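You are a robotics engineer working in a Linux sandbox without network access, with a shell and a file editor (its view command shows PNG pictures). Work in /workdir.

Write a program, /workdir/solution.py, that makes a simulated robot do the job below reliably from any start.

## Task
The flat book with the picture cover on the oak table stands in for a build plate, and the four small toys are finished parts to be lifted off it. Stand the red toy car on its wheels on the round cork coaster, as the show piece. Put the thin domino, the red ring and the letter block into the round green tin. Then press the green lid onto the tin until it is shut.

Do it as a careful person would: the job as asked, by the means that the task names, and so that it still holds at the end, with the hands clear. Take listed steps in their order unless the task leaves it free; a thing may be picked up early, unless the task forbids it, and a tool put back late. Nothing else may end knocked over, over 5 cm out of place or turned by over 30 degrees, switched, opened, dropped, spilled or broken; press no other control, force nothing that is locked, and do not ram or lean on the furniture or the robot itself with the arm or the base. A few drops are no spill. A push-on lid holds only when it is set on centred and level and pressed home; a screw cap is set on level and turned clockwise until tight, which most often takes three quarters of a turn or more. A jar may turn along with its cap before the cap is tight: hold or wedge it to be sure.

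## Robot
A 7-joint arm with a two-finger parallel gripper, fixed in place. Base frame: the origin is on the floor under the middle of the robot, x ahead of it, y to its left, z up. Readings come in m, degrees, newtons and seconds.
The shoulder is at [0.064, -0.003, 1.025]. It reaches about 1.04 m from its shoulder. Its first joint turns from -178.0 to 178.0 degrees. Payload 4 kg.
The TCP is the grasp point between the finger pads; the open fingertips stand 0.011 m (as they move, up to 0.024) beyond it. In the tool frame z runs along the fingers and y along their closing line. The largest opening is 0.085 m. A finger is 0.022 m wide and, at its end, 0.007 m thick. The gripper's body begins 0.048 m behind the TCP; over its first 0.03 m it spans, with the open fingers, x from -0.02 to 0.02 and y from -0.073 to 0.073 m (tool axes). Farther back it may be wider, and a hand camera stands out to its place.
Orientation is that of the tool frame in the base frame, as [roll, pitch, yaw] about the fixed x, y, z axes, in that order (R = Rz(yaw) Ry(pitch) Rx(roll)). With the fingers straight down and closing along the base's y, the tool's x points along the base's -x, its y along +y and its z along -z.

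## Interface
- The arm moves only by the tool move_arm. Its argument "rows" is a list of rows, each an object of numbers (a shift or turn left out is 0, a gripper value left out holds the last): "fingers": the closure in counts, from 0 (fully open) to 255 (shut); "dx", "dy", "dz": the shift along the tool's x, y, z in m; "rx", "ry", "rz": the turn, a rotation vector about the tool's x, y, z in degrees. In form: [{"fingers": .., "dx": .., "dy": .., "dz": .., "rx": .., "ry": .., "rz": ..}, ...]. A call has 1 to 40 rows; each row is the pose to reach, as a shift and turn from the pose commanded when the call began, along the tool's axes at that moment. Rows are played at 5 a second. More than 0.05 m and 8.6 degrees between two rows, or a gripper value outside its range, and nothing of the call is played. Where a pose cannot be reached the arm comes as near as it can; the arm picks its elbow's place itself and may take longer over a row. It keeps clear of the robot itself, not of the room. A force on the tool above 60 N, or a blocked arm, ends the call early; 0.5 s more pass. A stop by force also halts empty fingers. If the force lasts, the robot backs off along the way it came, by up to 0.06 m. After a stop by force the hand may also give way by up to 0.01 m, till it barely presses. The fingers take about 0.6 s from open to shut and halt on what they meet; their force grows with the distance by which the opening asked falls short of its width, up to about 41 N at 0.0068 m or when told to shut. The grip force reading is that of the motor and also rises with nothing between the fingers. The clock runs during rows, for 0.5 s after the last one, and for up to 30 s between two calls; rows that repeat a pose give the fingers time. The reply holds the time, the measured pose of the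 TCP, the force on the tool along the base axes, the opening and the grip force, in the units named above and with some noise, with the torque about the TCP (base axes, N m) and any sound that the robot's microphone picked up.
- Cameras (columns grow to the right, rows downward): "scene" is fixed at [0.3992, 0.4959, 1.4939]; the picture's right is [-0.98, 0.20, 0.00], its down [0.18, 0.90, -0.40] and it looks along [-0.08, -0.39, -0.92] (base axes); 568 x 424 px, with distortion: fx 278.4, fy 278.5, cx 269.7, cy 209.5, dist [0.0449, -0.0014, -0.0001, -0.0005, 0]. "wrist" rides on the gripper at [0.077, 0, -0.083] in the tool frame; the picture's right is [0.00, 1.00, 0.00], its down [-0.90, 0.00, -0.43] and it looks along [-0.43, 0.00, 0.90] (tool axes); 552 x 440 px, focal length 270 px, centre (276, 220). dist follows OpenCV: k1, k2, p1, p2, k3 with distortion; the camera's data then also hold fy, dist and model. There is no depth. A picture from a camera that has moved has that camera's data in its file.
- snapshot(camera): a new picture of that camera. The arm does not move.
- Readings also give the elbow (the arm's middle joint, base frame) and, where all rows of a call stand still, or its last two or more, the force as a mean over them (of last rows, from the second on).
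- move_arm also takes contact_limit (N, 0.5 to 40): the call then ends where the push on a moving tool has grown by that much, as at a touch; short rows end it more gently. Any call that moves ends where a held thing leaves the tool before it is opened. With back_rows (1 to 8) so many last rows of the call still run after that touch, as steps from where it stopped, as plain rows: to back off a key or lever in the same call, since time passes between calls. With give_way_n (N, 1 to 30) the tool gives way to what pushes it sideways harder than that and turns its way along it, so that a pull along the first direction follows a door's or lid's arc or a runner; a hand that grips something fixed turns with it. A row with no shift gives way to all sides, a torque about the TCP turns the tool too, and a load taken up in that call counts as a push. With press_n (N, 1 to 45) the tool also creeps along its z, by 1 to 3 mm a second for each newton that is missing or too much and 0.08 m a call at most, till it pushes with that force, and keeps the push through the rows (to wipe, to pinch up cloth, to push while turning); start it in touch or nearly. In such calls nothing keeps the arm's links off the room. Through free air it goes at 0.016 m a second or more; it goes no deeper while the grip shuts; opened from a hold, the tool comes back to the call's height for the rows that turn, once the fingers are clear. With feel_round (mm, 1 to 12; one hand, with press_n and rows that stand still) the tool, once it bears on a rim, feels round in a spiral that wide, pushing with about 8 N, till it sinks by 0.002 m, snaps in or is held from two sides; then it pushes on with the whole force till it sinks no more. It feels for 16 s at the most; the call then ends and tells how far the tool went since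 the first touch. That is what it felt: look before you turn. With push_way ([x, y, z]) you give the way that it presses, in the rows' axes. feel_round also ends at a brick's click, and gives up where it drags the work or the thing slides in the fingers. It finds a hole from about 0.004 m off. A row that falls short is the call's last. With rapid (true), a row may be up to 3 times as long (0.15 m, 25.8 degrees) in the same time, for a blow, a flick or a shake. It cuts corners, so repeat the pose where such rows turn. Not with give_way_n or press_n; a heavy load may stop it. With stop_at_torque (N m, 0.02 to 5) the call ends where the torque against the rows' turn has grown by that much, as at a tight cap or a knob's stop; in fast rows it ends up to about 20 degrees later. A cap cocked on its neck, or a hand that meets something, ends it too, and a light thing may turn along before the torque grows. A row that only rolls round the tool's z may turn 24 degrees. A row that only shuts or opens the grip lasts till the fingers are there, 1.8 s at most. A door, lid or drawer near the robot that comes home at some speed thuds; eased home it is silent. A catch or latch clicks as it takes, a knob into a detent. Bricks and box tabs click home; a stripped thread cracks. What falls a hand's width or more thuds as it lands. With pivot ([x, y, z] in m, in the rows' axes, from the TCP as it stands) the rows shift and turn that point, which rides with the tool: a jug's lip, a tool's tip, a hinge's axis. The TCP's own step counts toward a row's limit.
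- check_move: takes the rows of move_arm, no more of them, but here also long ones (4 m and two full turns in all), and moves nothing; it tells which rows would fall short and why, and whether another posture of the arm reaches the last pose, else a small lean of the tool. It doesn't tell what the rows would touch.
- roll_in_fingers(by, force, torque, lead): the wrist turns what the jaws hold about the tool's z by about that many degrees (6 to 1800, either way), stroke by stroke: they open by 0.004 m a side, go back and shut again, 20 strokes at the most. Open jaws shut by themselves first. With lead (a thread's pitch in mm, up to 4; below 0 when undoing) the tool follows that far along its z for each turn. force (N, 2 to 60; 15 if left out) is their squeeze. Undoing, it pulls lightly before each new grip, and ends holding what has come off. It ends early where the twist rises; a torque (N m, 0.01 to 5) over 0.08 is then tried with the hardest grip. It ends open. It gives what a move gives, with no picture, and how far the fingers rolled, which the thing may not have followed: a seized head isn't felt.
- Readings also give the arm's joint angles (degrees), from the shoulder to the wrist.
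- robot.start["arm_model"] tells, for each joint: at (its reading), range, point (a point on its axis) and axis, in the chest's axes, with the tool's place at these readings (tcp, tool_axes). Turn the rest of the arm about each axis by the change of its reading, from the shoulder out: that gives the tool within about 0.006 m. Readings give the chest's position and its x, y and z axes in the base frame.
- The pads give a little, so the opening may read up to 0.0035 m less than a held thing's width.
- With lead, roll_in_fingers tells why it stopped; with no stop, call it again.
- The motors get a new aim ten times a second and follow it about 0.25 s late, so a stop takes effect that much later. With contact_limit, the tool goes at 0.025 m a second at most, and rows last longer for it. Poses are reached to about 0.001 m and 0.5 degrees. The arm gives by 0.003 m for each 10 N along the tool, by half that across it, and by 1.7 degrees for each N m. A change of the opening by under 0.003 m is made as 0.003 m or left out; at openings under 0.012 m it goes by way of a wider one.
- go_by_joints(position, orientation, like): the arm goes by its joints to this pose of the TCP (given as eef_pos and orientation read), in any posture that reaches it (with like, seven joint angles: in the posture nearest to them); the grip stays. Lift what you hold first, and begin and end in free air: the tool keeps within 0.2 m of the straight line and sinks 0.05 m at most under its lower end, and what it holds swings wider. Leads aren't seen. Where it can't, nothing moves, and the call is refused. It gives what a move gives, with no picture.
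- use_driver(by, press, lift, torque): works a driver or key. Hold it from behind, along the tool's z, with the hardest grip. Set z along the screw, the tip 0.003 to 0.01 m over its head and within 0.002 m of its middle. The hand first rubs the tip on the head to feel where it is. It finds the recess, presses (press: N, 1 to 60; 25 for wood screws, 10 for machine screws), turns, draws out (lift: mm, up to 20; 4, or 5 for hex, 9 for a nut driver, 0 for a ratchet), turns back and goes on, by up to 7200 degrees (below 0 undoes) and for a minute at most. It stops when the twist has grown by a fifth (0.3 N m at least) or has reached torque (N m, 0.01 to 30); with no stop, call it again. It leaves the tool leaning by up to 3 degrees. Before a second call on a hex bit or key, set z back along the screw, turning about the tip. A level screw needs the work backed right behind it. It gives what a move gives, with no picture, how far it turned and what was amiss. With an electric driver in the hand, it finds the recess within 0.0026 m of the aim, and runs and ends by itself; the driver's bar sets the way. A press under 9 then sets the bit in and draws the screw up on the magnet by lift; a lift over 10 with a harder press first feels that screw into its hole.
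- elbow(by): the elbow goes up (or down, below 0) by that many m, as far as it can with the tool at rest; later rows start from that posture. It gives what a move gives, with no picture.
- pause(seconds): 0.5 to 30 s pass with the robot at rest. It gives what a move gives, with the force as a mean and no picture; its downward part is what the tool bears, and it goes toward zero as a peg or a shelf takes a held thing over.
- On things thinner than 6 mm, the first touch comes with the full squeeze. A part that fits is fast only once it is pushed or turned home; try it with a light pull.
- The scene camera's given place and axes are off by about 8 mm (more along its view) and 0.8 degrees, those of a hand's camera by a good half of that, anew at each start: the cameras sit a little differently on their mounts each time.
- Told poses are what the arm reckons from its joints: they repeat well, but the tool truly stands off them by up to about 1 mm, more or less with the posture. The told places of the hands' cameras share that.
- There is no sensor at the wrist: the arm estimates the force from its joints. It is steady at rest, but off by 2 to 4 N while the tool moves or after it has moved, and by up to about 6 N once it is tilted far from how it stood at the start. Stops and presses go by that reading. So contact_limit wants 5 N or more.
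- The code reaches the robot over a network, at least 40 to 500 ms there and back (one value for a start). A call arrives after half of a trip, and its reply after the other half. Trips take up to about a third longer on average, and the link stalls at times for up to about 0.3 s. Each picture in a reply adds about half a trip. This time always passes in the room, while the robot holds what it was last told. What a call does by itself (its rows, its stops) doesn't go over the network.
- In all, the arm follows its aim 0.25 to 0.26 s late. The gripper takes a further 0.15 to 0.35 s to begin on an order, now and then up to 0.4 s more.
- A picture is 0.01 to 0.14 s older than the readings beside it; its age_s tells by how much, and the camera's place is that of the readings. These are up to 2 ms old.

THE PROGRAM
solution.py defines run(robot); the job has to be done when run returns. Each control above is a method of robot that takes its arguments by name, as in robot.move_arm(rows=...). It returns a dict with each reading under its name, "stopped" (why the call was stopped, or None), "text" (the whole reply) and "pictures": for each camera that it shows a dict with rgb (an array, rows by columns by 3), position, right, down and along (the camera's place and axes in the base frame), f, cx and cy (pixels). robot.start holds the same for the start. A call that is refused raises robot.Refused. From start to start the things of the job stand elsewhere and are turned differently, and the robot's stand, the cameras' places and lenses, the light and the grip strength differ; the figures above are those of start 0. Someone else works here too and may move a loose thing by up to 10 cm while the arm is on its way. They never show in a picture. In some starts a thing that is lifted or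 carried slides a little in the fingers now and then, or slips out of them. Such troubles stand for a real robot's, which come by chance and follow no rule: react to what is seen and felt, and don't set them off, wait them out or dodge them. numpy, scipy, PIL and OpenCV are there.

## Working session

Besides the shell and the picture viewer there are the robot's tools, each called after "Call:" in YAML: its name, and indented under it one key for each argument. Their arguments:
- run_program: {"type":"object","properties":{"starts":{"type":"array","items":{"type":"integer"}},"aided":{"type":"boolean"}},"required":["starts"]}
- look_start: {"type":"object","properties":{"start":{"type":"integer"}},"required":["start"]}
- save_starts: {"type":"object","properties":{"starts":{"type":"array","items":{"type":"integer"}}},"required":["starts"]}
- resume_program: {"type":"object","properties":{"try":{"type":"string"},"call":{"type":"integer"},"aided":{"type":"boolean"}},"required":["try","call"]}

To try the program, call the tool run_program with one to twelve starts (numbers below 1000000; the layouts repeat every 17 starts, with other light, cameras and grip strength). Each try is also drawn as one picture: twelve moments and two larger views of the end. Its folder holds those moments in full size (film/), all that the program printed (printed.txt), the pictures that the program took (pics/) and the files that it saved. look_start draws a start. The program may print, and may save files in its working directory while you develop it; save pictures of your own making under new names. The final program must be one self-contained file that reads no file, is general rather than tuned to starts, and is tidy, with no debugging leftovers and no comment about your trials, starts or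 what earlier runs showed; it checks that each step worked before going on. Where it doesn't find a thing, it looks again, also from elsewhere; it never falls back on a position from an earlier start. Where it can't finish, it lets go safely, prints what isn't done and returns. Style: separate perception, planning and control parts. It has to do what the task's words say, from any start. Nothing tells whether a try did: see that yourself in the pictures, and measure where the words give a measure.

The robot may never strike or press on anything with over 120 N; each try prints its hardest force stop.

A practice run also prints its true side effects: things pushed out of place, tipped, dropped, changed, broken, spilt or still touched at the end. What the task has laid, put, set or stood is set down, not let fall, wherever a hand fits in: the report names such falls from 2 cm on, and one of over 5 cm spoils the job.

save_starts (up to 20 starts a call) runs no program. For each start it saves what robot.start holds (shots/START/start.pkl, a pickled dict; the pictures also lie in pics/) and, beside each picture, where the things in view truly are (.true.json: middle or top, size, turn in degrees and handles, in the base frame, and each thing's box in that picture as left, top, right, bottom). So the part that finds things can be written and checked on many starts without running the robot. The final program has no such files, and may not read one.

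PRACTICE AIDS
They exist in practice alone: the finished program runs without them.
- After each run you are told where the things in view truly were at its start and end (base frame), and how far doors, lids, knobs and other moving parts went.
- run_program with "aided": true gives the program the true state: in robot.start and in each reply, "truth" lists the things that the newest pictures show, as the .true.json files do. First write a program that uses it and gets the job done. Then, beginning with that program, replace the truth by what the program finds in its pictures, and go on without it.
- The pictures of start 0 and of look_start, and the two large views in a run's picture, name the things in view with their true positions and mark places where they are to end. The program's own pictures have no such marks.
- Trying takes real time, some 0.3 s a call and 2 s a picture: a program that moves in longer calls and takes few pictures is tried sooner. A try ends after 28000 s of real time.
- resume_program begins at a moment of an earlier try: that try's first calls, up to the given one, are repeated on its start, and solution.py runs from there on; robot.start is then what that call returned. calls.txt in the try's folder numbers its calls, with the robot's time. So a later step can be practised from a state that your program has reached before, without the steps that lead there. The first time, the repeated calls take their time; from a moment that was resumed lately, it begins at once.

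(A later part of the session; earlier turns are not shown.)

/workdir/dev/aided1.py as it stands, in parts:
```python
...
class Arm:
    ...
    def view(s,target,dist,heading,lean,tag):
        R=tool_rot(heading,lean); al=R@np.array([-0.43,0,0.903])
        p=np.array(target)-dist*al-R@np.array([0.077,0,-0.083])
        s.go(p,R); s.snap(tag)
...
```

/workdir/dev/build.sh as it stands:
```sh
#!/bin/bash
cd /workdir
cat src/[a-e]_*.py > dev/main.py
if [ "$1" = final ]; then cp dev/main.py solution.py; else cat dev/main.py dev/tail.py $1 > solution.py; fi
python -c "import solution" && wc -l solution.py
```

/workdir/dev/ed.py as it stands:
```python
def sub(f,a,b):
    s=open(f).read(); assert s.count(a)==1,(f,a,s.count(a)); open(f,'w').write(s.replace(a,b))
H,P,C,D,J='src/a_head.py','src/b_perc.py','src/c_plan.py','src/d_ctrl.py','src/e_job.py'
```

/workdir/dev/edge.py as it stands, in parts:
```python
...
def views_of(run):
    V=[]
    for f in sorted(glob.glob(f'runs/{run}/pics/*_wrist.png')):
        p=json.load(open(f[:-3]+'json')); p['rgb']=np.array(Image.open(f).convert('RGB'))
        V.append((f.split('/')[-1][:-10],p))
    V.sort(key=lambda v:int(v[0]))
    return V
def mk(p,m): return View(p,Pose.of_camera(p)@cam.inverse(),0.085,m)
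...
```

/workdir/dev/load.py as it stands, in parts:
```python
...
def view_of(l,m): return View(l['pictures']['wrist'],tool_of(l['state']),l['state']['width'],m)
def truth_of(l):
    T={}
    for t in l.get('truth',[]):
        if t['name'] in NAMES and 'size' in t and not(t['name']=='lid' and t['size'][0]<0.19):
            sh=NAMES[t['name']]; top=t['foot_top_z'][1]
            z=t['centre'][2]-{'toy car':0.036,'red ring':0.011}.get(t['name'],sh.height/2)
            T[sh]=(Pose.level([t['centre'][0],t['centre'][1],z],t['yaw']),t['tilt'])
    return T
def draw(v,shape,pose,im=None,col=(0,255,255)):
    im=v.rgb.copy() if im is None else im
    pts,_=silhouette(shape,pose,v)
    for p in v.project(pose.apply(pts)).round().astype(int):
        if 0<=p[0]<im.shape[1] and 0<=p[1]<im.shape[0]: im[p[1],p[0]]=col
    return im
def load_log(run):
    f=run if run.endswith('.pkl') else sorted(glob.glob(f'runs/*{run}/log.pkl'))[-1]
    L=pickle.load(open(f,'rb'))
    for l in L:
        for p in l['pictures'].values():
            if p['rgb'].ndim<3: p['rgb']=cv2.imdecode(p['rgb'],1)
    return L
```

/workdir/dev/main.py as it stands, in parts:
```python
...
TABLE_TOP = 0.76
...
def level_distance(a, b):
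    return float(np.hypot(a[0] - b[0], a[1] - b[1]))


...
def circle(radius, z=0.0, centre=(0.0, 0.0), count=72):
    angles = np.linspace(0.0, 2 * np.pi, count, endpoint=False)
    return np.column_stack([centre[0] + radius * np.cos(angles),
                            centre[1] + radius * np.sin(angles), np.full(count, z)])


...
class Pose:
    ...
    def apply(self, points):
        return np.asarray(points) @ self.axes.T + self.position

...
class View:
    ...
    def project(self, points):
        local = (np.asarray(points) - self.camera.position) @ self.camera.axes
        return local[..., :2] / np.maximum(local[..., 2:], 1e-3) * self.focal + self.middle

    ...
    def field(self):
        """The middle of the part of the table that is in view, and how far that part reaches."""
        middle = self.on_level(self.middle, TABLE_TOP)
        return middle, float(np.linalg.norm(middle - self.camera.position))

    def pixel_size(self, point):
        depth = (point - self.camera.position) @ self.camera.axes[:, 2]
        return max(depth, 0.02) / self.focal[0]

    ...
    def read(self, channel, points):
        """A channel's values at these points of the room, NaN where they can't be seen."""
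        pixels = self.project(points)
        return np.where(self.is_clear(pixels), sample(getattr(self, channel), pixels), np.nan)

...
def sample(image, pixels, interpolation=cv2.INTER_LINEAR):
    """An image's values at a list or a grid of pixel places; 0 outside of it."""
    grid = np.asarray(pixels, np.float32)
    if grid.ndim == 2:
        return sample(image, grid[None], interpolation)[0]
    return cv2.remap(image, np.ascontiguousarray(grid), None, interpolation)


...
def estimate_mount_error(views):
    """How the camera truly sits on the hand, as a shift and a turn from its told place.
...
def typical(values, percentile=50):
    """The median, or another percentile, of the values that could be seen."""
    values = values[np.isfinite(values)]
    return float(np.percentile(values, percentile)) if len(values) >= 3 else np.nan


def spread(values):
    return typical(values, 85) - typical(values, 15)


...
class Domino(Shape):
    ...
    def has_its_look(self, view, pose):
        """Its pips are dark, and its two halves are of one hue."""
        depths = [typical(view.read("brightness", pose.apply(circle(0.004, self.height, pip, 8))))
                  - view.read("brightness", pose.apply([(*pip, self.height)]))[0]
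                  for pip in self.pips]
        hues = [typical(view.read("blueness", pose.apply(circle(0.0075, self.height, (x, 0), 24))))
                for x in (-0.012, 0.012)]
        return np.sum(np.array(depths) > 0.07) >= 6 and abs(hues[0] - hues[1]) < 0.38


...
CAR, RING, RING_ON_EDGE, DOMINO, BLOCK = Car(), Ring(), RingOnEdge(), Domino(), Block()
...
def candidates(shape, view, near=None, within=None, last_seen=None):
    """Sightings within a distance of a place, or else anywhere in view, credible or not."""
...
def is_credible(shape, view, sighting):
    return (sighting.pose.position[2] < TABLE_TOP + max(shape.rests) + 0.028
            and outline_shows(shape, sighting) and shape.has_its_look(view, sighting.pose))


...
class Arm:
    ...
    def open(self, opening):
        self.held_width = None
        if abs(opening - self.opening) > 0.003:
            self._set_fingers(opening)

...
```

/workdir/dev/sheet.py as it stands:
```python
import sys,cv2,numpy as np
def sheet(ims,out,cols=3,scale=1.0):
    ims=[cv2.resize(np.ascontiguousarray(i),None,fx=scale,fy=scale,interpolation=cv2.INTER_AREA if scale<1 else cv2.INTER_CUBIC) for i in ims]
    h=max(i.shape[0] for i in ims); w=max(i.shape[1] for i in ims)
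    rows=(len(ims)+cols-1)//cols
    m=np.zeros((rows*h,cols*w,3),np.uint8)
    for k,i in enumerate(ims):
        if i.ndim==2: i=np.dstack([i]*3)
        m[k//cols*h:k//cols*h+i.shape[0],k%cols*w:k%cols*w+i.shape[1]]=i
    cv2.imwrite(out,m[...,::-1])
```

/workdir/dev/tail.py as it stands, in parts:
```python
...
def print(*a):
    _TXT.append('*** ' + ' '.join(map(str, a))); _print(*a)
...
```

```bash
cd /workdir && cat dev/load.py && cat > dev/t28.py <<'E'
from load import *
from edge import views_of,mk
V=views_of('035_start129')
m,n=estimate_mount_error([mk(p,np.zeros(6)) for _,p in V[1:7]]); print(m,n)
ims=[]
for k in range(16,36):
    name,p=V[k]; v=mk(p,m)
    C=[c for c in candidates(DOMINO,v) if is_credible(DOMINO,v,c)]
    print(k,name,v.camera.position.round(2),[(c.pose.position.round(3).tolist(),round(c.support,2),round(c.seen,2),round(c.merit,2)) for c in C])
    if any(c.pose.position[2]>0.79 for c in C):
        im=v.rgb.copy()
        for c in C: draw(v,DOMINO,c.pose,im)
        ims.append(im); ims.append(v.rgb.copy())
sheet(ims,'dev/v.png',2)
E
python dev/t28.py; cat runs/035_start129/printed.txt
```

```text
import pickle,sys,glob,time,types,os
sys.path.insert(0,'dev')
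import numpy as np
np.set_printoptions(suppress=True,linewidth=200,precision=4)
src=''.join(open(f).read() for f in sorted(glob.glob('src/[a-e]_*.py')))
open('dev/main.py','w').write(src)
from main import *
from sheet import sheet
NAMES={'toy car':CAR,'red ring':RING,'domino':DOMINO,'letter block':BLOCK,'coaster':COASTER,'games tin':TIN,'lid':LID}
def tool_of(s): return Pose(np.array(s['eef_pos']),Rotation.from_euler('xyz',s['orientation'],degrees=True).as_matrix())
def view_of(l,m): return View(l['pictures']['wrist'],tool_of(l['state']),l['state']['width'],m)
def truth_of(l):
    T={}
    for t in l.get('truth',[]):
        if t['name'] in NAMES and 'size' in t and not(t['name']=='lid' and t['size'][0]<0.19):
            sh=NAMES[t['name']]; top=t['foot_top_z'][1]
            z=t['centre'][2]-{'toy car':0.036,'red ring':0.011}.get(t['name'],sh.height/2)
            T[sh]=(Pose.level([t['centre'][0],t['centre'][1],z],t['yaw']),t['tilt'])
    return T
def draw(v,shape,pose,im=None,col=(0,255,255)):
    im=v.rgb.copy() if im is None else im
    pts,_=silhouette(shape,pose,v)
    for p in v.project(pose.apply(pts)).round().astype(int):
        if 0<=p[0]<im.shape[1] and 0<=p[1]<im.shape[0]: im[p[1],p[0]]=col
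    return im
def load_log(run):
    f=run if run.endswith('.pkl') else sorted(glob.glob(f'runs/*{run}/log.pkl'))[-1]
    L=pickle.load(open(f,'rb'))
    for l in L:
        for p in l['pictures'].values():
            if p['rgb'].ndim<3: p['rgb']=cv2.imdecode(p['rgb'],1)
    return L
[-0.0021 -0.0025 -0.0025 -0.0076 -0.0071 -0.0046] 341
16 064 [0.37 0.34 0.93] [([0.384, 0.258, 0.775], 0.95, np.float64(1.0), np.float64(0.95)), ([0.382, 0.279, 0.772], 0.48, np.float64(1.0), np.float64(0.48))]
17 070 [0.38 0.34 0.88] [([0.384, 0.258, 0.775], 0.91, np.float64(1.0), np.float64(0.91))]
18 077 [0.56 0.04 0.98] []
19 079 [0.51 0.03 1.04] []
20 091 [0.48 0.03 0.98] [([0.478, 0.028, 0.763], 0.48, np.float64(1.0), np.float64(0.48))]
21 095 [0.48 0.17 1.03] []
22 097 [0.44 0.11 1.08] [([0.48, 0.03, 0.765], 0.61, np.float64(1.0), np.float64(0.61)), ([0.476, 0.036, 0.792], 0.44, np.float64(1.0), np.float64(0.29))]
23 101 [0.55 0.04 0.93] [([0.478, 0.029, 0.761], 0.86, np.float64(1.0), np.float64(0.86))]
24 108 [0.55 0.04 0.88] []
25 112 [0.55 0.04 0.98] []
26 123 [0.48 0.03 0.98] [([0.48, 0.028, 0.761], 0.48, np.float64(1.0), np.float64(0.48)), ([0.475, 0.168, 0.811], 0.65, np.float64(1.0), np.float64(0.5))]
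27 126 [0.48 0.17 1.03] []
28 129 [0.44 0.11 1.08] [([0.482, 0.029, 0.765], 0.61, np.float64(1.0), np.float64(0.61))]
29 132 [0.55 0.04 0.93] [([0.48, 0.029, 0.762], 0.88, np.float64(1.0), np.float64(0.88))]
30 138 [0.55 0.04 0.88] []
31 142 [0.55 0.03 0.98] []
32 145 [0.51 0.03 1.04] []
33 156 [0.48 0.03 0.98] [([0.479, 0.028, 0.759], 0.55, np.float64(1.0), np.float64(0.55)), ([0.475, 0.168, 0.811], 0.65, np.float64(1.0), np.float64(0.5))]
34 159 [0.48 0.32 1.  ] []
35 163 [0.54 0.36 0.93] []
Done: the car stands on the coaster, and the toys are in the shut tin.
```

View /workdir/dev/v.png

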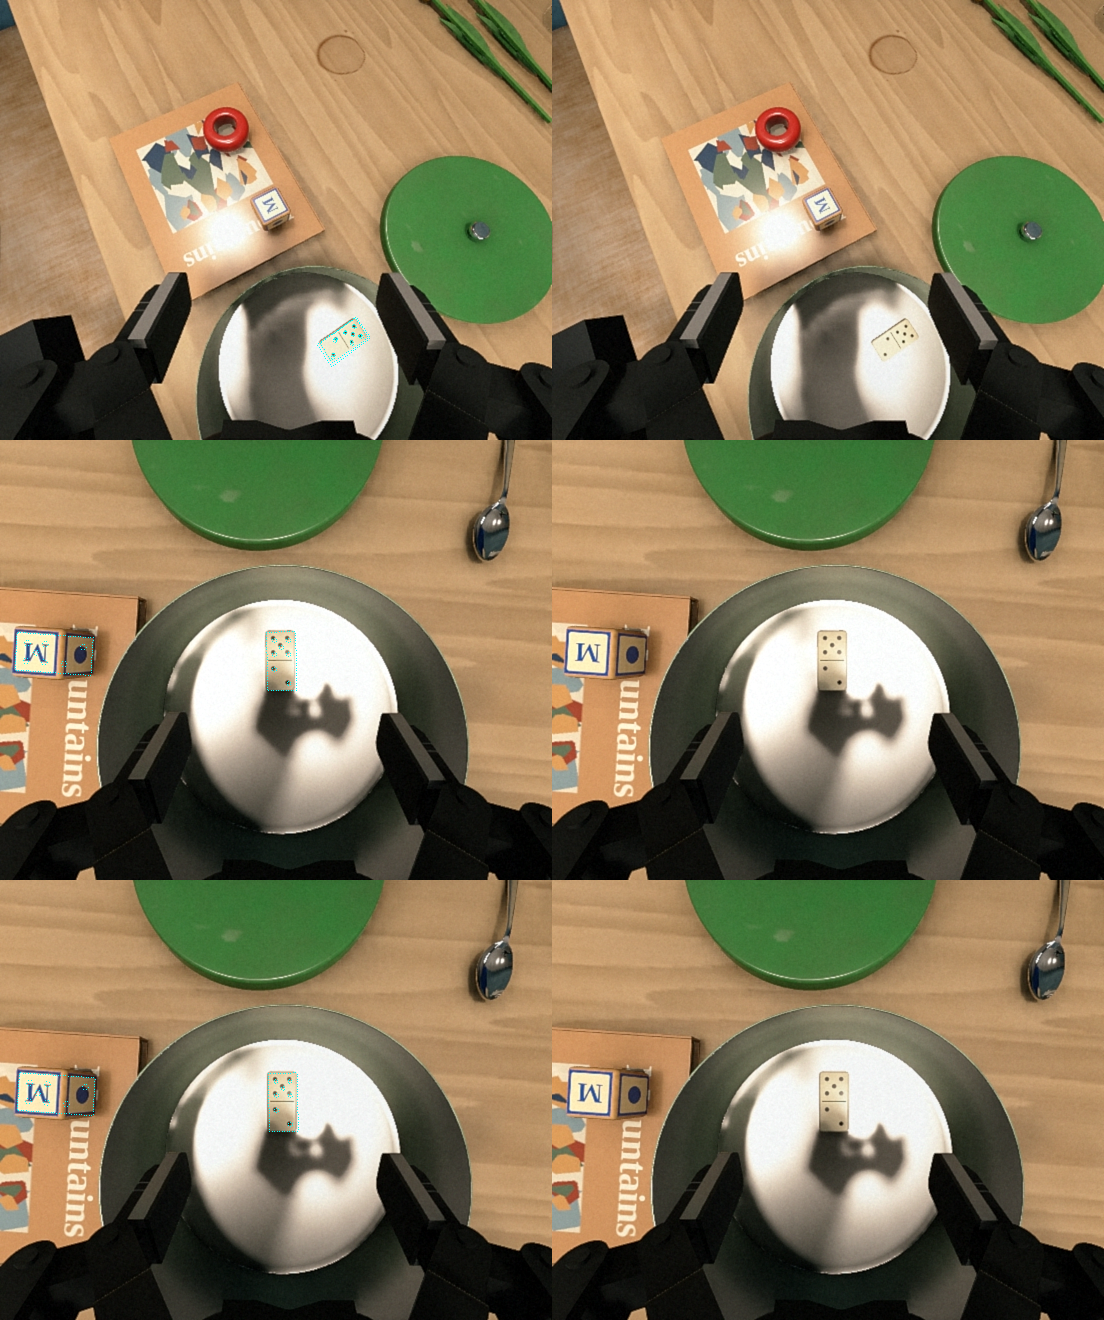

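```bash
cd /workdir && ls -d runs/*/log.pkl | sed 's/_start.*//' | sort | uniq -c; cat dev/feat3.py; nproc
```

```text
      1 runs/004
      8 runs/005
      1 runs/006
      6 runs/007
     12 runs/008
      1 runs/009
      1 runs/010
      1 runs/011
      1 runs/012
      1 runs/013
      1 runs/014
      1 runs/015
      1 runs/016
      1 runs/017
      1 runs/018
      1 runs/019
      1 runs/020
      1 runs/021
     12 runs/022
      4 runs/023
      4 runs/024
      4 runs/025
      1 runs/026
      1 runs/027
      4 runs/028
      8 runs/029
      1 runs/030
      3 runs/032
      1 runs/033
     12 runs/034
from load import *
from multiprocessing import Pool
import main
M=pickle.load(open('dev/mounts.pkl','rb')); B=DominoBack()
def work(f):
    L=load_log(f); out=[]; last={}
    for i,l in enumerate(L):
        if 'wrist' not in l['pictures'] or ('013' not in f and i%2): continue
        T=truth_of(l); last.update(T)
        v=view_of(l,M[f] if f in M else L[-1]['mount'])
        if v.field()[1]>0.35 or l['state']['finger_force']>10: continue
        for s in candidates(B,v):
            if s.support<0.6 or s.seen<0.7: continue
            p=s.pose
            face = p.apply([(x, y, 0.008) for x in np.linspace(-0.02, 0.02, 11) for y in np.linspace(-0.008, 0.008, 5)])
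            r,b,br=(v.read(c,face) for c in ("redness", "blueness", "brightness"))
            ok=DOMINO in last and level_distance(p.position,last[DOMINO][0].position)<0.008
            out.append((f[5:-8]+f':{i}',ok,B.has_its_look(v,p),[s.support,s.seen,typical(r),typical(b),typical(b,95)-typical(b,5),typical(br)-np.median(v.brightness[v.clear>0]),typical(br,85)-typical(br,15)]))
    return out
if __name__=='__main__':
    R=sum(Pool(2).map(work,sorted(glob.glob('runs/00[78]*/log.pkl')+glob.glob('runs/013*/log.pkl'))),[]); pickle.dump(R,open('dev/feat3.pkl','wb'))
    print('sup seen red blue bluespread dbright brspread')
    for ok in (True,False):
        a=np.array([r[3] for r in R if r[1]==ok]); print(ok,len(a),sum(r[2] for r in R if r[1]==ok)); print(np.nanpercentile(a,[0,3,10,50,90,97,100],axis=0).round(3))
    for r in R:
        if '013' in r[0] or not r[1] and r[2] and r[3][0]>0.65: print(r[0],r[1],r[2],np.round(r[3],3))
2
```

```bash
cd /workdir && cat > dev/feat4.py <<'E'
from load import *
from multiprocessing import Pool
M=pickle.load(open('dev/mounts.pkl','rb'))
def feats(v,s):
    p=s.pose; h=DOMINO.height
    rd=lambda ch,pts:v.read(ch,p.apply(pts))
    dep50=[typical(rd('brightness',circle(0.004,h,pip,8)))-rd('brightness',[(*pip,h)])[0] for pip in DOMINO.pips]
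    dep10=[typical(rd('brightness',circle(0.004,h,pip,8)),10)-rd('brightness',[(*pip,h)])[0] for pip in DOMINO.pips]
    ring=np.vstack([circle(0.004,h,pip,8) for pip in DOMINO.pips])
    return [s.support,s.seen,np.sort(np.nan_to_num(dep50))[1],np.sort(np.nan_to_num(dep10))[1],spread(rd('blueness',ring)),spread(rd('brightness',ring)),spread(rd('redness',ring)),typical(rd('redness',ring)),typical(rd('blueness',ring)),p.position[2]-TABLE_TOP,v.pixel_size(p.position)*1000]
def crop(v,p):
    g=np.stack(np.meshgrid(np.linspace(-0.032,0.032,64),np.linspace(0.02,-0.02,40)),-1)
    return sample(v.rgb,v.project(p.apply(np.dstack([g,np.full((40,64),0.008)]))))
def work(f):
    L=load_log(f); out=[]; last={}
    for i,l in enumerate(L):
        if 'wrist' not in l['pictures']: continue
        T=truth_of(l); last.update(T)
        v=view_of(l,M[f] if f in M else L[-1]['mount'])
        if v.field()[1]>0.4 or l['state']['finger_force']>10: continue
        for s in candidates(DOMINO,v):
            if s.support<0.35 or s.seen<0.5: continue
            ok=None if DOMINO not in last else level_distance(s.pose.position,last[DOMINO][0].position)<0.006
            out.append((f[5:-8]+f':{i}',ok,bool(is_credible(DOMINO,v,s)),feats(v,s),crop(v,s.pose)))
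    return out
if __name__=='__main__':
    F=sorted(sum((glob.glob(f'runs/{r}*/log.pkl') for r in ('008','022','034','029')),[]))
    R=sum(Pool(2).map(work,F,1),[]); pickle.dump(R,open('dev/feat4.pkl','wb')); print(len(R))
E
OMP_NUM_THREADS=1 timeout 3000 python dev/feat4.py
```

```text
Still running in the background as job /tmp/bash_jobs.1000/7f8b34714310 (pid 9346).
```

```bash
cd /workdir && cat > dev/t29.py <<'E'
from load import *
from feat4 import feats,crop
from edge import views_of,mk
R=pickle.load(open('dev/feat4.pkl','rb'))
print('sup seen dep50 dep10 bluespr brspr redspr red blue z pix')
for ok in (True,False,None):
  for cr in (True,False):
    a=np.array([r[3] for r in R if r[1]==ok and r[2]==cr]); print(ok,'credible',cr,len(a))
    if len(a): print(np.nanpercentile(a,[0,1,5,50,95,99,100],axis=0).round(3))
V=views_of('035_start129'); m=np.array([-0.0021,-0.0025,-0.0025,-0.0076,-0.0071,-0.0046])
for k in (16,22,26,33):
    v=mk(V[k][1],m)
    for c in candidates(DOMINO,v):
        if is_credible(DOMINO,v,c): print(k,np.round(feats(v,c),3))
ims=[]
for r in R:
    if r[2] and r[1] is not True:
        ims.append((r[3][3],r))
ims.sort(key=lambda x:x[0])
out=[]
for _,r in ims[:96]:
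    im=cv2.resize(r[4],None,fx=2,fy=2); cv2.putText(im,f'{r[3][0]:.2f} {r[3][3]:.2f} {r[3][4]:.2f}',(1,10),0,0.4,(0,255,255),1); out.append(im)
sheet(out,'dev/v.png',10)
E
python dev/t29.py
```

```text
sup seen dep50 dep10 bluespr brspr redspr red blue z pix
True credible True 642
[[ 0.422  0.59   0.081 -0.047  0.008  0.005  0.001 -0.067 -0.465 -0.008  0.417]
 [ 0.454  0.742  0.09   0.043  0.01   0.007  0.002 -0.008 -0.403 -0.004  0.44 ]
 [ 0.526  0.973  0.161  0.111  0.014  0.01   0.005  0.001 -0.362 -0.002  0.488]
 [ 0.861  1.     0.634  0.605  0.045  0.071  0.021  0.059 -0.227  0.011  0.872]
 [ 0.989  1.     1.368  1.316  0.175  0.481  0.083  0.132 -0.079  0.017  1.101]
 [ 1.     1.     1.573  1.559  0.255  0.659  0.118  0.156 -0.034  0.026  1.154]
 [ 1.     1.     1.957  1.955  0.343  0.968  0.171  0.179 -0.008  0.029  1.248]]
True credible False 64
[[ 0.354  0.5   -0.035 -0.263  0.012  0.007  0.002 -0.001 -0.406 -0.005  0.538]
 [ 0.358  0.503 -0.02  -0.203  0.016  0.014  0.004 -0.001 -0.379 -0.003  0.662]
 [ 0.367  0.589 -0.006 -0.121  0.021  0.019  0.007  0.    -0.354 -0.002  0.766]
 [ 0.644  1.     0.016  0.     0.147  0.12   0.045  0.062 -0.206  0.01   0.986]
 [ 0.958  1.     0.419  0.365  0.297  1.024  0.141  0.133 -0.026  0.028  1.056]
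 [ 0.969  1.     0.537  0.509  0.317  1.383  0.161  0.158 -0.001  0.044  1.142]
 [ 0.97   1.     0.589  0.567  0.336  1.384  0.163  0.158 -0.001  0.048  1.256]]
False credible True 85
[[ 0.428  0.681  0.076 -0.663  0.011  0.012  0.004 -0.045 -0.64  -0.007  0.38 ]
 [ 0.446  0.751  0.076 -0.64   0.011  0.013  0.005 -0.035 -0.624 -0.005  0.381]
 [ 0.481  0.83   0.084 -0.259  0.019  0.018  0.009  0.001 -0.453 -0.001  0.409]
 [ 0.644  1.     0.235  0.047  0.098  0.3    0.047  0.085 -0.282  0.024  0.876]
 [ 0.914  1.     0.844  0.807  0.506  1.033  0.217  0.173 -0.107  0.048  1.093]
 [ 0.955  1.     0.958  0.924  0.565  1.086  0.235  0.231 -0.074  0.05   1.193]
 [ 1.     1.     0.958  0.946  0.595  1.096  0.244  0.287 -0.045  0.05   1.266]]
False credible False 3278
[[ 0.35   0.5   -1.43  -1.597  0.009  0.008  0.004 -0.737 -1.819 -0.011  0.156]
 [ 0.352  0.509 -0.362 -0.995  0.016  0.022  0.008 -0.307 -1.523 -0.005  0.261]
 [ 0.359  0.552 -0.152 -0.702  0.025  0.048  0.013 -0.03  -0.823 -0.     0.345]
 [ 0.441  1.    -0.01  -0.111  0.288  0.397  0.148  0.121 -0.316  0.039  0.778]
 [ 0.657  1.     0.036  0.     0.822  1.239  0.677  0.564 -0.039  0.053  1.125]
 [ 0.777  1.     0.314  0.062  1.152  1.635  1.045  1.254  0.16   0.056  1.334]
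 [ 1.     1.     0.573  0.202  1.62   2.085  1.357  1.502  0.531  0.064  1.538]]
None credible True 207
[[ 0.421  0.755  0.071 -0.621  0.008  0.004  0.001 -0.002 -0.512 -0.005  0.394]
 [ 0.449  0.828  0.073 -0.22   0.009  0.006  0.001  0.    -0.415 -0.004  0.432]
 [ 0.521  0.96   0.097 -0.014  0.012  0.009  0.002  0.    -0.351 -0.003  0.468]
 [ 0.854  1.     0.682  0.643  0.038  0.085  0.017  0.062 -0.235  0.012  0.862]
 [ 0.989  1.     1.34   1.297  0.25   0.739  0.097  0.121 -0.041  0.027  1.082]
 [ 0.992  1.     1.522  1.509  0.584  0.915  0.219  0.155 -0.012  0.048  1.116]
 [ 1.     1.     1.792  1.788  0.627  1.072  0.254  0.201 -0.002  0.052  1.337]]
None credible False 927
[[ 0.35   0.503 -0.649 -1.409  0.01   0.006  0.001 -0.727 -1.729 -0.01   0.194]
 [ 0.351  0.517 -0.401 -1.041  0.014  0.023  0.007 -0.101 -1.498 -0.005  0.301]
 [ 0.361  0.574 -0.203 -0.798  0.023  0.039  0.012 -0.002 -1.036  0.001  0.365]
 [ 0.445  1.    -0.013 -0.14   0.369  0.434  0.18   0.13  -0.338  0.039  0.754]
 [ 0.66   1.     0.049  0.     0.895  1.101  0.75   0.739 -0.059  0.053  1.053]
 [ 0.789  1.     0.31   0.088  1.183  1.401  1.018  1.206  0.041  0.055  1.245]
 [ 1.     1.     0.416  0.183  1.469  2.182  1.223  1.36   0.172  0.067  1.438]]
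16 [ 0.952  1.     1.31   1.061  0.023  0.52   0.037  0.072 -0.281  0.015  0.653]
16 [ 0.474  1.     0.276  0.132  0.318  1.339  0.285  0.06  -0.271  0.012  0.627]
22 [ 0.611  1.     0.631  0.621  0.09   0.059  0.035  0.031 -0.177  0.005  1.095]
22 [ 0.446  1.     0.241  0.229  0.096  0.076  0.037  0.031 -0.177  0.032  1.004]
26 [ 0.482  1.     0.104 -0.007  0.096  0.224  0.053  0.073 -0.256  0.001  0.828]
26 [ 0.647  1.     0.167 -0.368  0.594  0.678  0.234  0.04  -0.263  0.051  0.644]
33 [ 0.55   1.     0.129  0.053  0.11   0.246  0.058  0.073 -0.245 -0.001  0.832]
33 [ 0.652  1.     0.142 -0.44   0.59   0.675  0.224  0.064 -0.288  0.051  0.644]
```

View /workdir/dev/v.png

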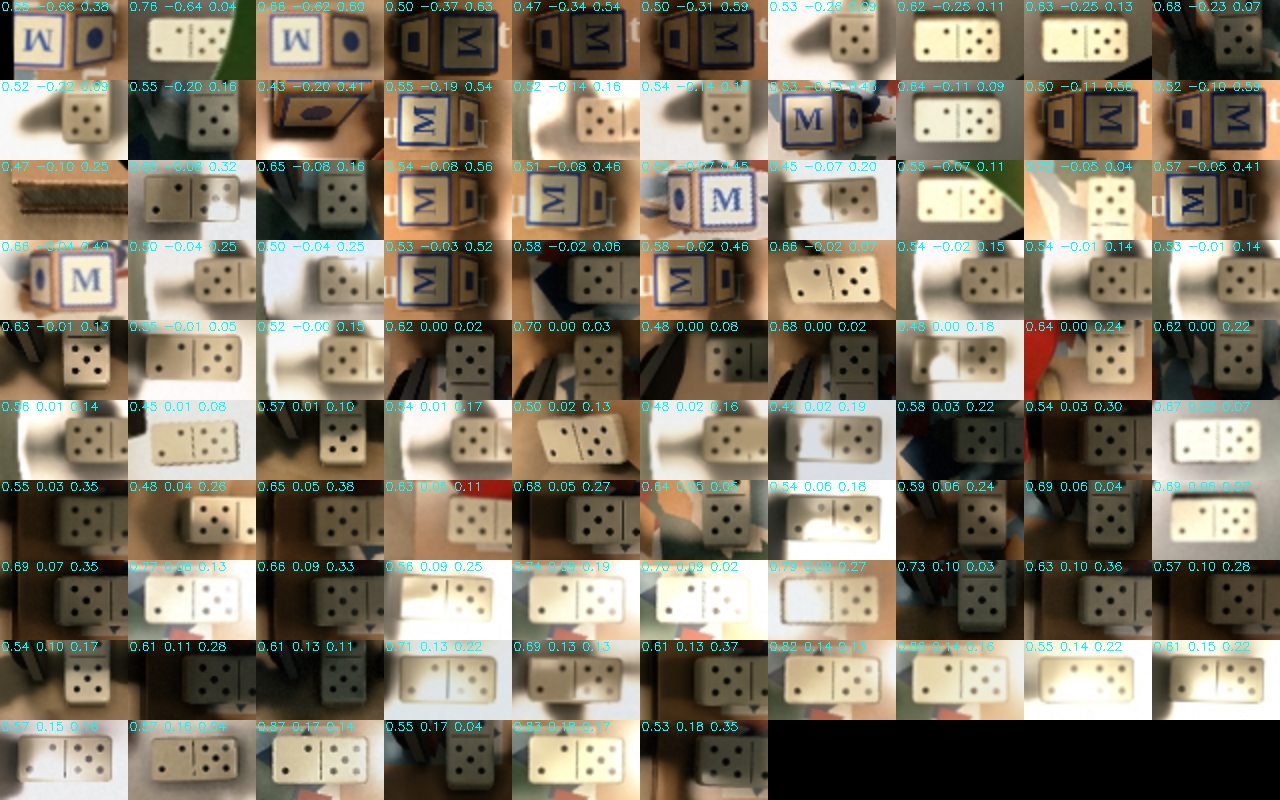

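```bash
cd /workdir && cat > dev/t30.py <<'E'
from load import *
R=pickle.load(open('dev/feat4.pkl','rb'))
def new(f,thr): return f[0]>=0.42 and f[2]>0.07 and f[4]<thr and f[9]<0.073
for thr in (0.26,0.3,0.33,0.36):
    print(thr,{(ok,cr):sum(bool(new(r[3],thr)) for r in R if r[1]==ok and r[2]==cr) for ok in (True,False,None) for cr in (True,False)})
out=[]
for r in R:
    if not r[2] and new(r[3],0.3):
        im=cv2.resize(r[4],None,fx=2,fy=2); cv2.putText(im,f'{r[3][0]:.2f} {r[3][3]:.2f} {r[3][4]:.2f}',(1,10),0,0.4,(0,255,255),1); out.append(im)
for r in R:
    if r[2] and r[1] and not new(r[3],0.3):
        im=cv2.resize(r[4],None,fx=2,fy=2); cv2.putText(im,f'{r[3][0]:.2f} {r[3][3]:.2f} {r[3][4]:.2f}',(1,10),0,0.4,(255,0,255),1); out.append(im)
sheet(out,'dev/v.png',10)
E
python dev/t30.py
```

```text
0.26 {(True, True): 636, (True, False): 0, (False, True): 65, (False, False): 10, (None, True): 197, (None, False): 5}
0.3 {(True, True): 640, (True, False): 0, (False, True): 68, (False, False): 11, (None, True): 199, (None, False): 5}
0.33 {(True, True): 641, (True, False): 0, (False, True): 69, (False, False): 13, (None, True): 200, (None, False): 5}
0.36 {(True, True): 642, (True, False): 0, (False, True): 72, (False, False): 16, (None, True): 200, (None, False): 7}
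```

View /workdir/dev/v.png

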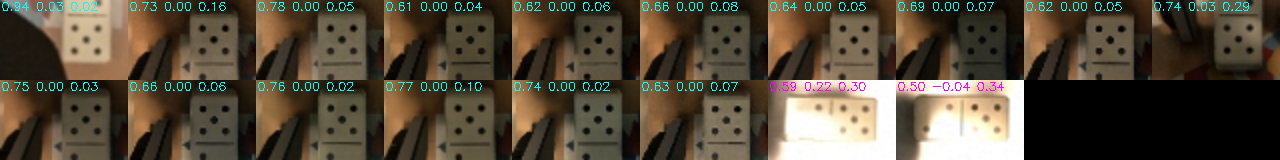

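```bash
cd /workdir && python - <<'E'
import sys; sys.path.insert(0,'dev')
from ed import *
sub(P,'''        """Its pips are dark, and its two halves are of one hue."""
        depths = [typical(view.read("brightness", pose.apply(circle(0.004, self.height, pip, 8))))
                  - view.read("brightness", pose.apply([(*pip, self.height)]))[0]
                  for pip in self.pips]
        hues = [typical(view.read("blueness", pose.apply(circle(0.0075, self.height, (x, 0), 24))))
                for x in (-0.012, 0.012)]
        return np.sum(np.array(depths) > 0.07) >= 6 and abs(hues[0] - hues[1]) < 0.38
''','''        """Its pips are dark, and the face round them is of one hue in both halves."""
        pips = pose.apply([(*pip, self.height) for pip in self.pips])
        surrounds = [pose.apply(circle(0.004, self.height, pip, 8)) for pip in self.pips]
        depths = ([typical(view.read("brightness", surround)) for surround in surrounds]
                  - view.read("brightness", pips))
        hues = [typical(view.read("blueness", pose.apply(circle(0.0075, self.height, (x, 0), 24))))
                for x in (-0.012, 0.012)]
        return (np.sum(depths > 0.07) >= 6 and abs(hues[0] - hues[1]) < 0.38
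                and spread(view.read("blueness", np.vstack(surrounds))) < 0.32)
''')
E
python dev/t28.py 2>&1 | grep -v Warn | head -24; OMP_NUM_THREADS=1 timeout 500 python dev/replay.py '022_*'
```

```text
[-0.0021 -0.0025 -0.0025 -0.0076 -0.0071 -0.0046] 341
16 064 [0.37 0.34 0.93] [([0.384, 0.258, 0.775], 0.95, np.float64(1.0), np.float64(0.95)), ([0.382, 0.279, 0.772], 0.48, np.float64(1.0), np.float64(0.48))]
17 070 [0.38 0.34 0.88] [([0.384, 0.258, 0.775], 0.91, np.float64(1.0), np.float64(0.91))]
18 077 [0.56 0.04 0.98] []
19 079 [0.51 0.03 1.04] []
20 091 [0.48 0.03 0.98] [([0.478, 0.028, 0.763], 0.48, np.float64(1.0), np.float64(0.48))]
21 095 [0.48 0.17 1.03] []
22 097 [0.44 0.11 1.08] [([0.48, 0.03, 0.765], 0.61, np.float64(1.0), np.float64(0.61)), ([0.476, 0.036, 0.792], 0.44, np.float64(1.0), np.float64(0.29))]
23 101 [0.55 0.04 0.93] [([0.478, 0.029, 0.761], 0.86, np.float64(1.0), np.float64(0.86))]
24 108 [0.55 0.04 0.88] []
25 112 [0.55 0.04 0.98] []
26 123 [0.48 0.03 0.98] [([0.48, 0.028, 0.761], 0.48, np.float64(1.0), np.float64(0.48))]
27 126 [0.48 0.17 1.03] []
28 129 [0.44 0.11 1.08] [([0.482, 0.029, 0.765], 0.61, np.float64(1.0), np.float64(0.61))]
29 132 [0.55 0.04 0.93] [([0.48, 0.029, 0.762], 0.88, np.float64(1.0), np.float64(0.88))]
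30 138 [0.55 0.04 0.88] []
31 142 [0.55 0.03 0.98] []
32 145 [0.51 0.03 1.04] []
33 156 [0.48 0.03 0.98] [([0.479, 0.028, 0.759], 0.55, np.float64(1.0), np.float64(0.55))]
34 159 [0.48 0.32 1.  ] []
35 163 [0.54 0.36 0.93] []
290 max time 2.2677605152130127
domino 4 67 [ 1.    1.77  2.4   2.    6.   10.  ]
domino 5 66 [ 1.05  1.95  2.4   2.    6.   10.  ]
letter block 4 50 [ 0.7   2.12  2.8   2.   14.   24.  ]
letter block 5 50 [ 0.7   2.12  2.8   2.   14.   24.  ]
lid 4 48 [0.7   1.795 2.2   1.    3.    3.   ]
lid 5 48 [0.7   1.795 2.2   1.    3.    3.   ]
red ring 4 48 [0.9   2.065 2.2   1.    4.    6.   ]
red ring 5 48 [0.85  1.965 2.1   1.    4.    6.   ]
toy car 4 64 [0.8  1.97 2.7  2.   4.   5.  ]
toy car 5 64 [0.8  1.97 2.7  2.   4.   5.  ]
022_start36 28 d:block>locate:block>look_from letter block (1.5, 23) (1.5, 23)
022_start39 22 domino>locate:domino>look_from domino (0.6, -3) None
022_start39 32 d:block>locate:block>look_from letter block (0.7, 24) (0.7, 24)
022_start41 16 domino>locate:domino>look_from domino (1.1, -10) (1.1, -10)
022_start41 29 d:block>locate:block>look_from letter block (1.0, 14) (1.0, 14)
022_start45 31 d:block>locate:block>look_from letter block (2.8, 14) (2.8, 14)
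022_start50 32 d:block>locate:block>look_from letter block (1.9, 12) (1.9, 12)
```

```bash
cd /workdir && dev/build.sh final && cp solution.py dev/final_v3.py && diff dev/final_v2.py solution.py; python -m pyflakes solution.py 2>&1 | head; awk 'length>100' solution.py | wc -l; grep -n "open(\|pickle\|truth" solution.py
```

```text
1549 solution.py
431,434c431,435
<         """Its pips are dark, and its two halves are of one hue."""
<         depths = [typical(view.read("brightness", pose.apply(circle(0.004, self.height, pip, 8))))
<                   - view.read("brightness", pose.apply([(*pip, self.height)]))[0]
<                   for pip in self.pips]
---
>         """Its pips are dark, and the face round them is of one hue in both halves."""
>         pips = pose.apply([(*pip, self.height) for pip in self.pips])
>         surrounds = [pose.apply(circle(0.004, self.height, pip, 8)) for pip in self.pips]
>         depths = ([typical(view.read("brightness", surround)) for surround in surrounds]
>                   - view.read("brightness", pips))
437c438,439
<         return np.sum(np.array(depths) > 0.07) >= 6 and abs(hues[0] - hues[1]) < 0.38
---
>         return (np.sum(depths > 0.07) >= 6 and abs(hues[0] - hues[1]) < 0.38
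>                 and spread(view.read("blueness", np.vstack(surrounds))) < 0.32)
python3.13: No module named pyflakes
0
1159:    def open(self, opening):
1329:        self.arm.open(FULL_OPENING)
1332:        self.arm.open(grasp.opening)
1352:            self.arm.open(grasp.opening)
1388:        self.arm.open(hold.width + hold.release)
1446:        self.arm.open(FULL_OPENING)
1465:        self.arm.open(FULL_OPENING)
1473:        self.arm.open(FULL_OPENING)
1506:        self.arm.open(FULL_OPENING)
```

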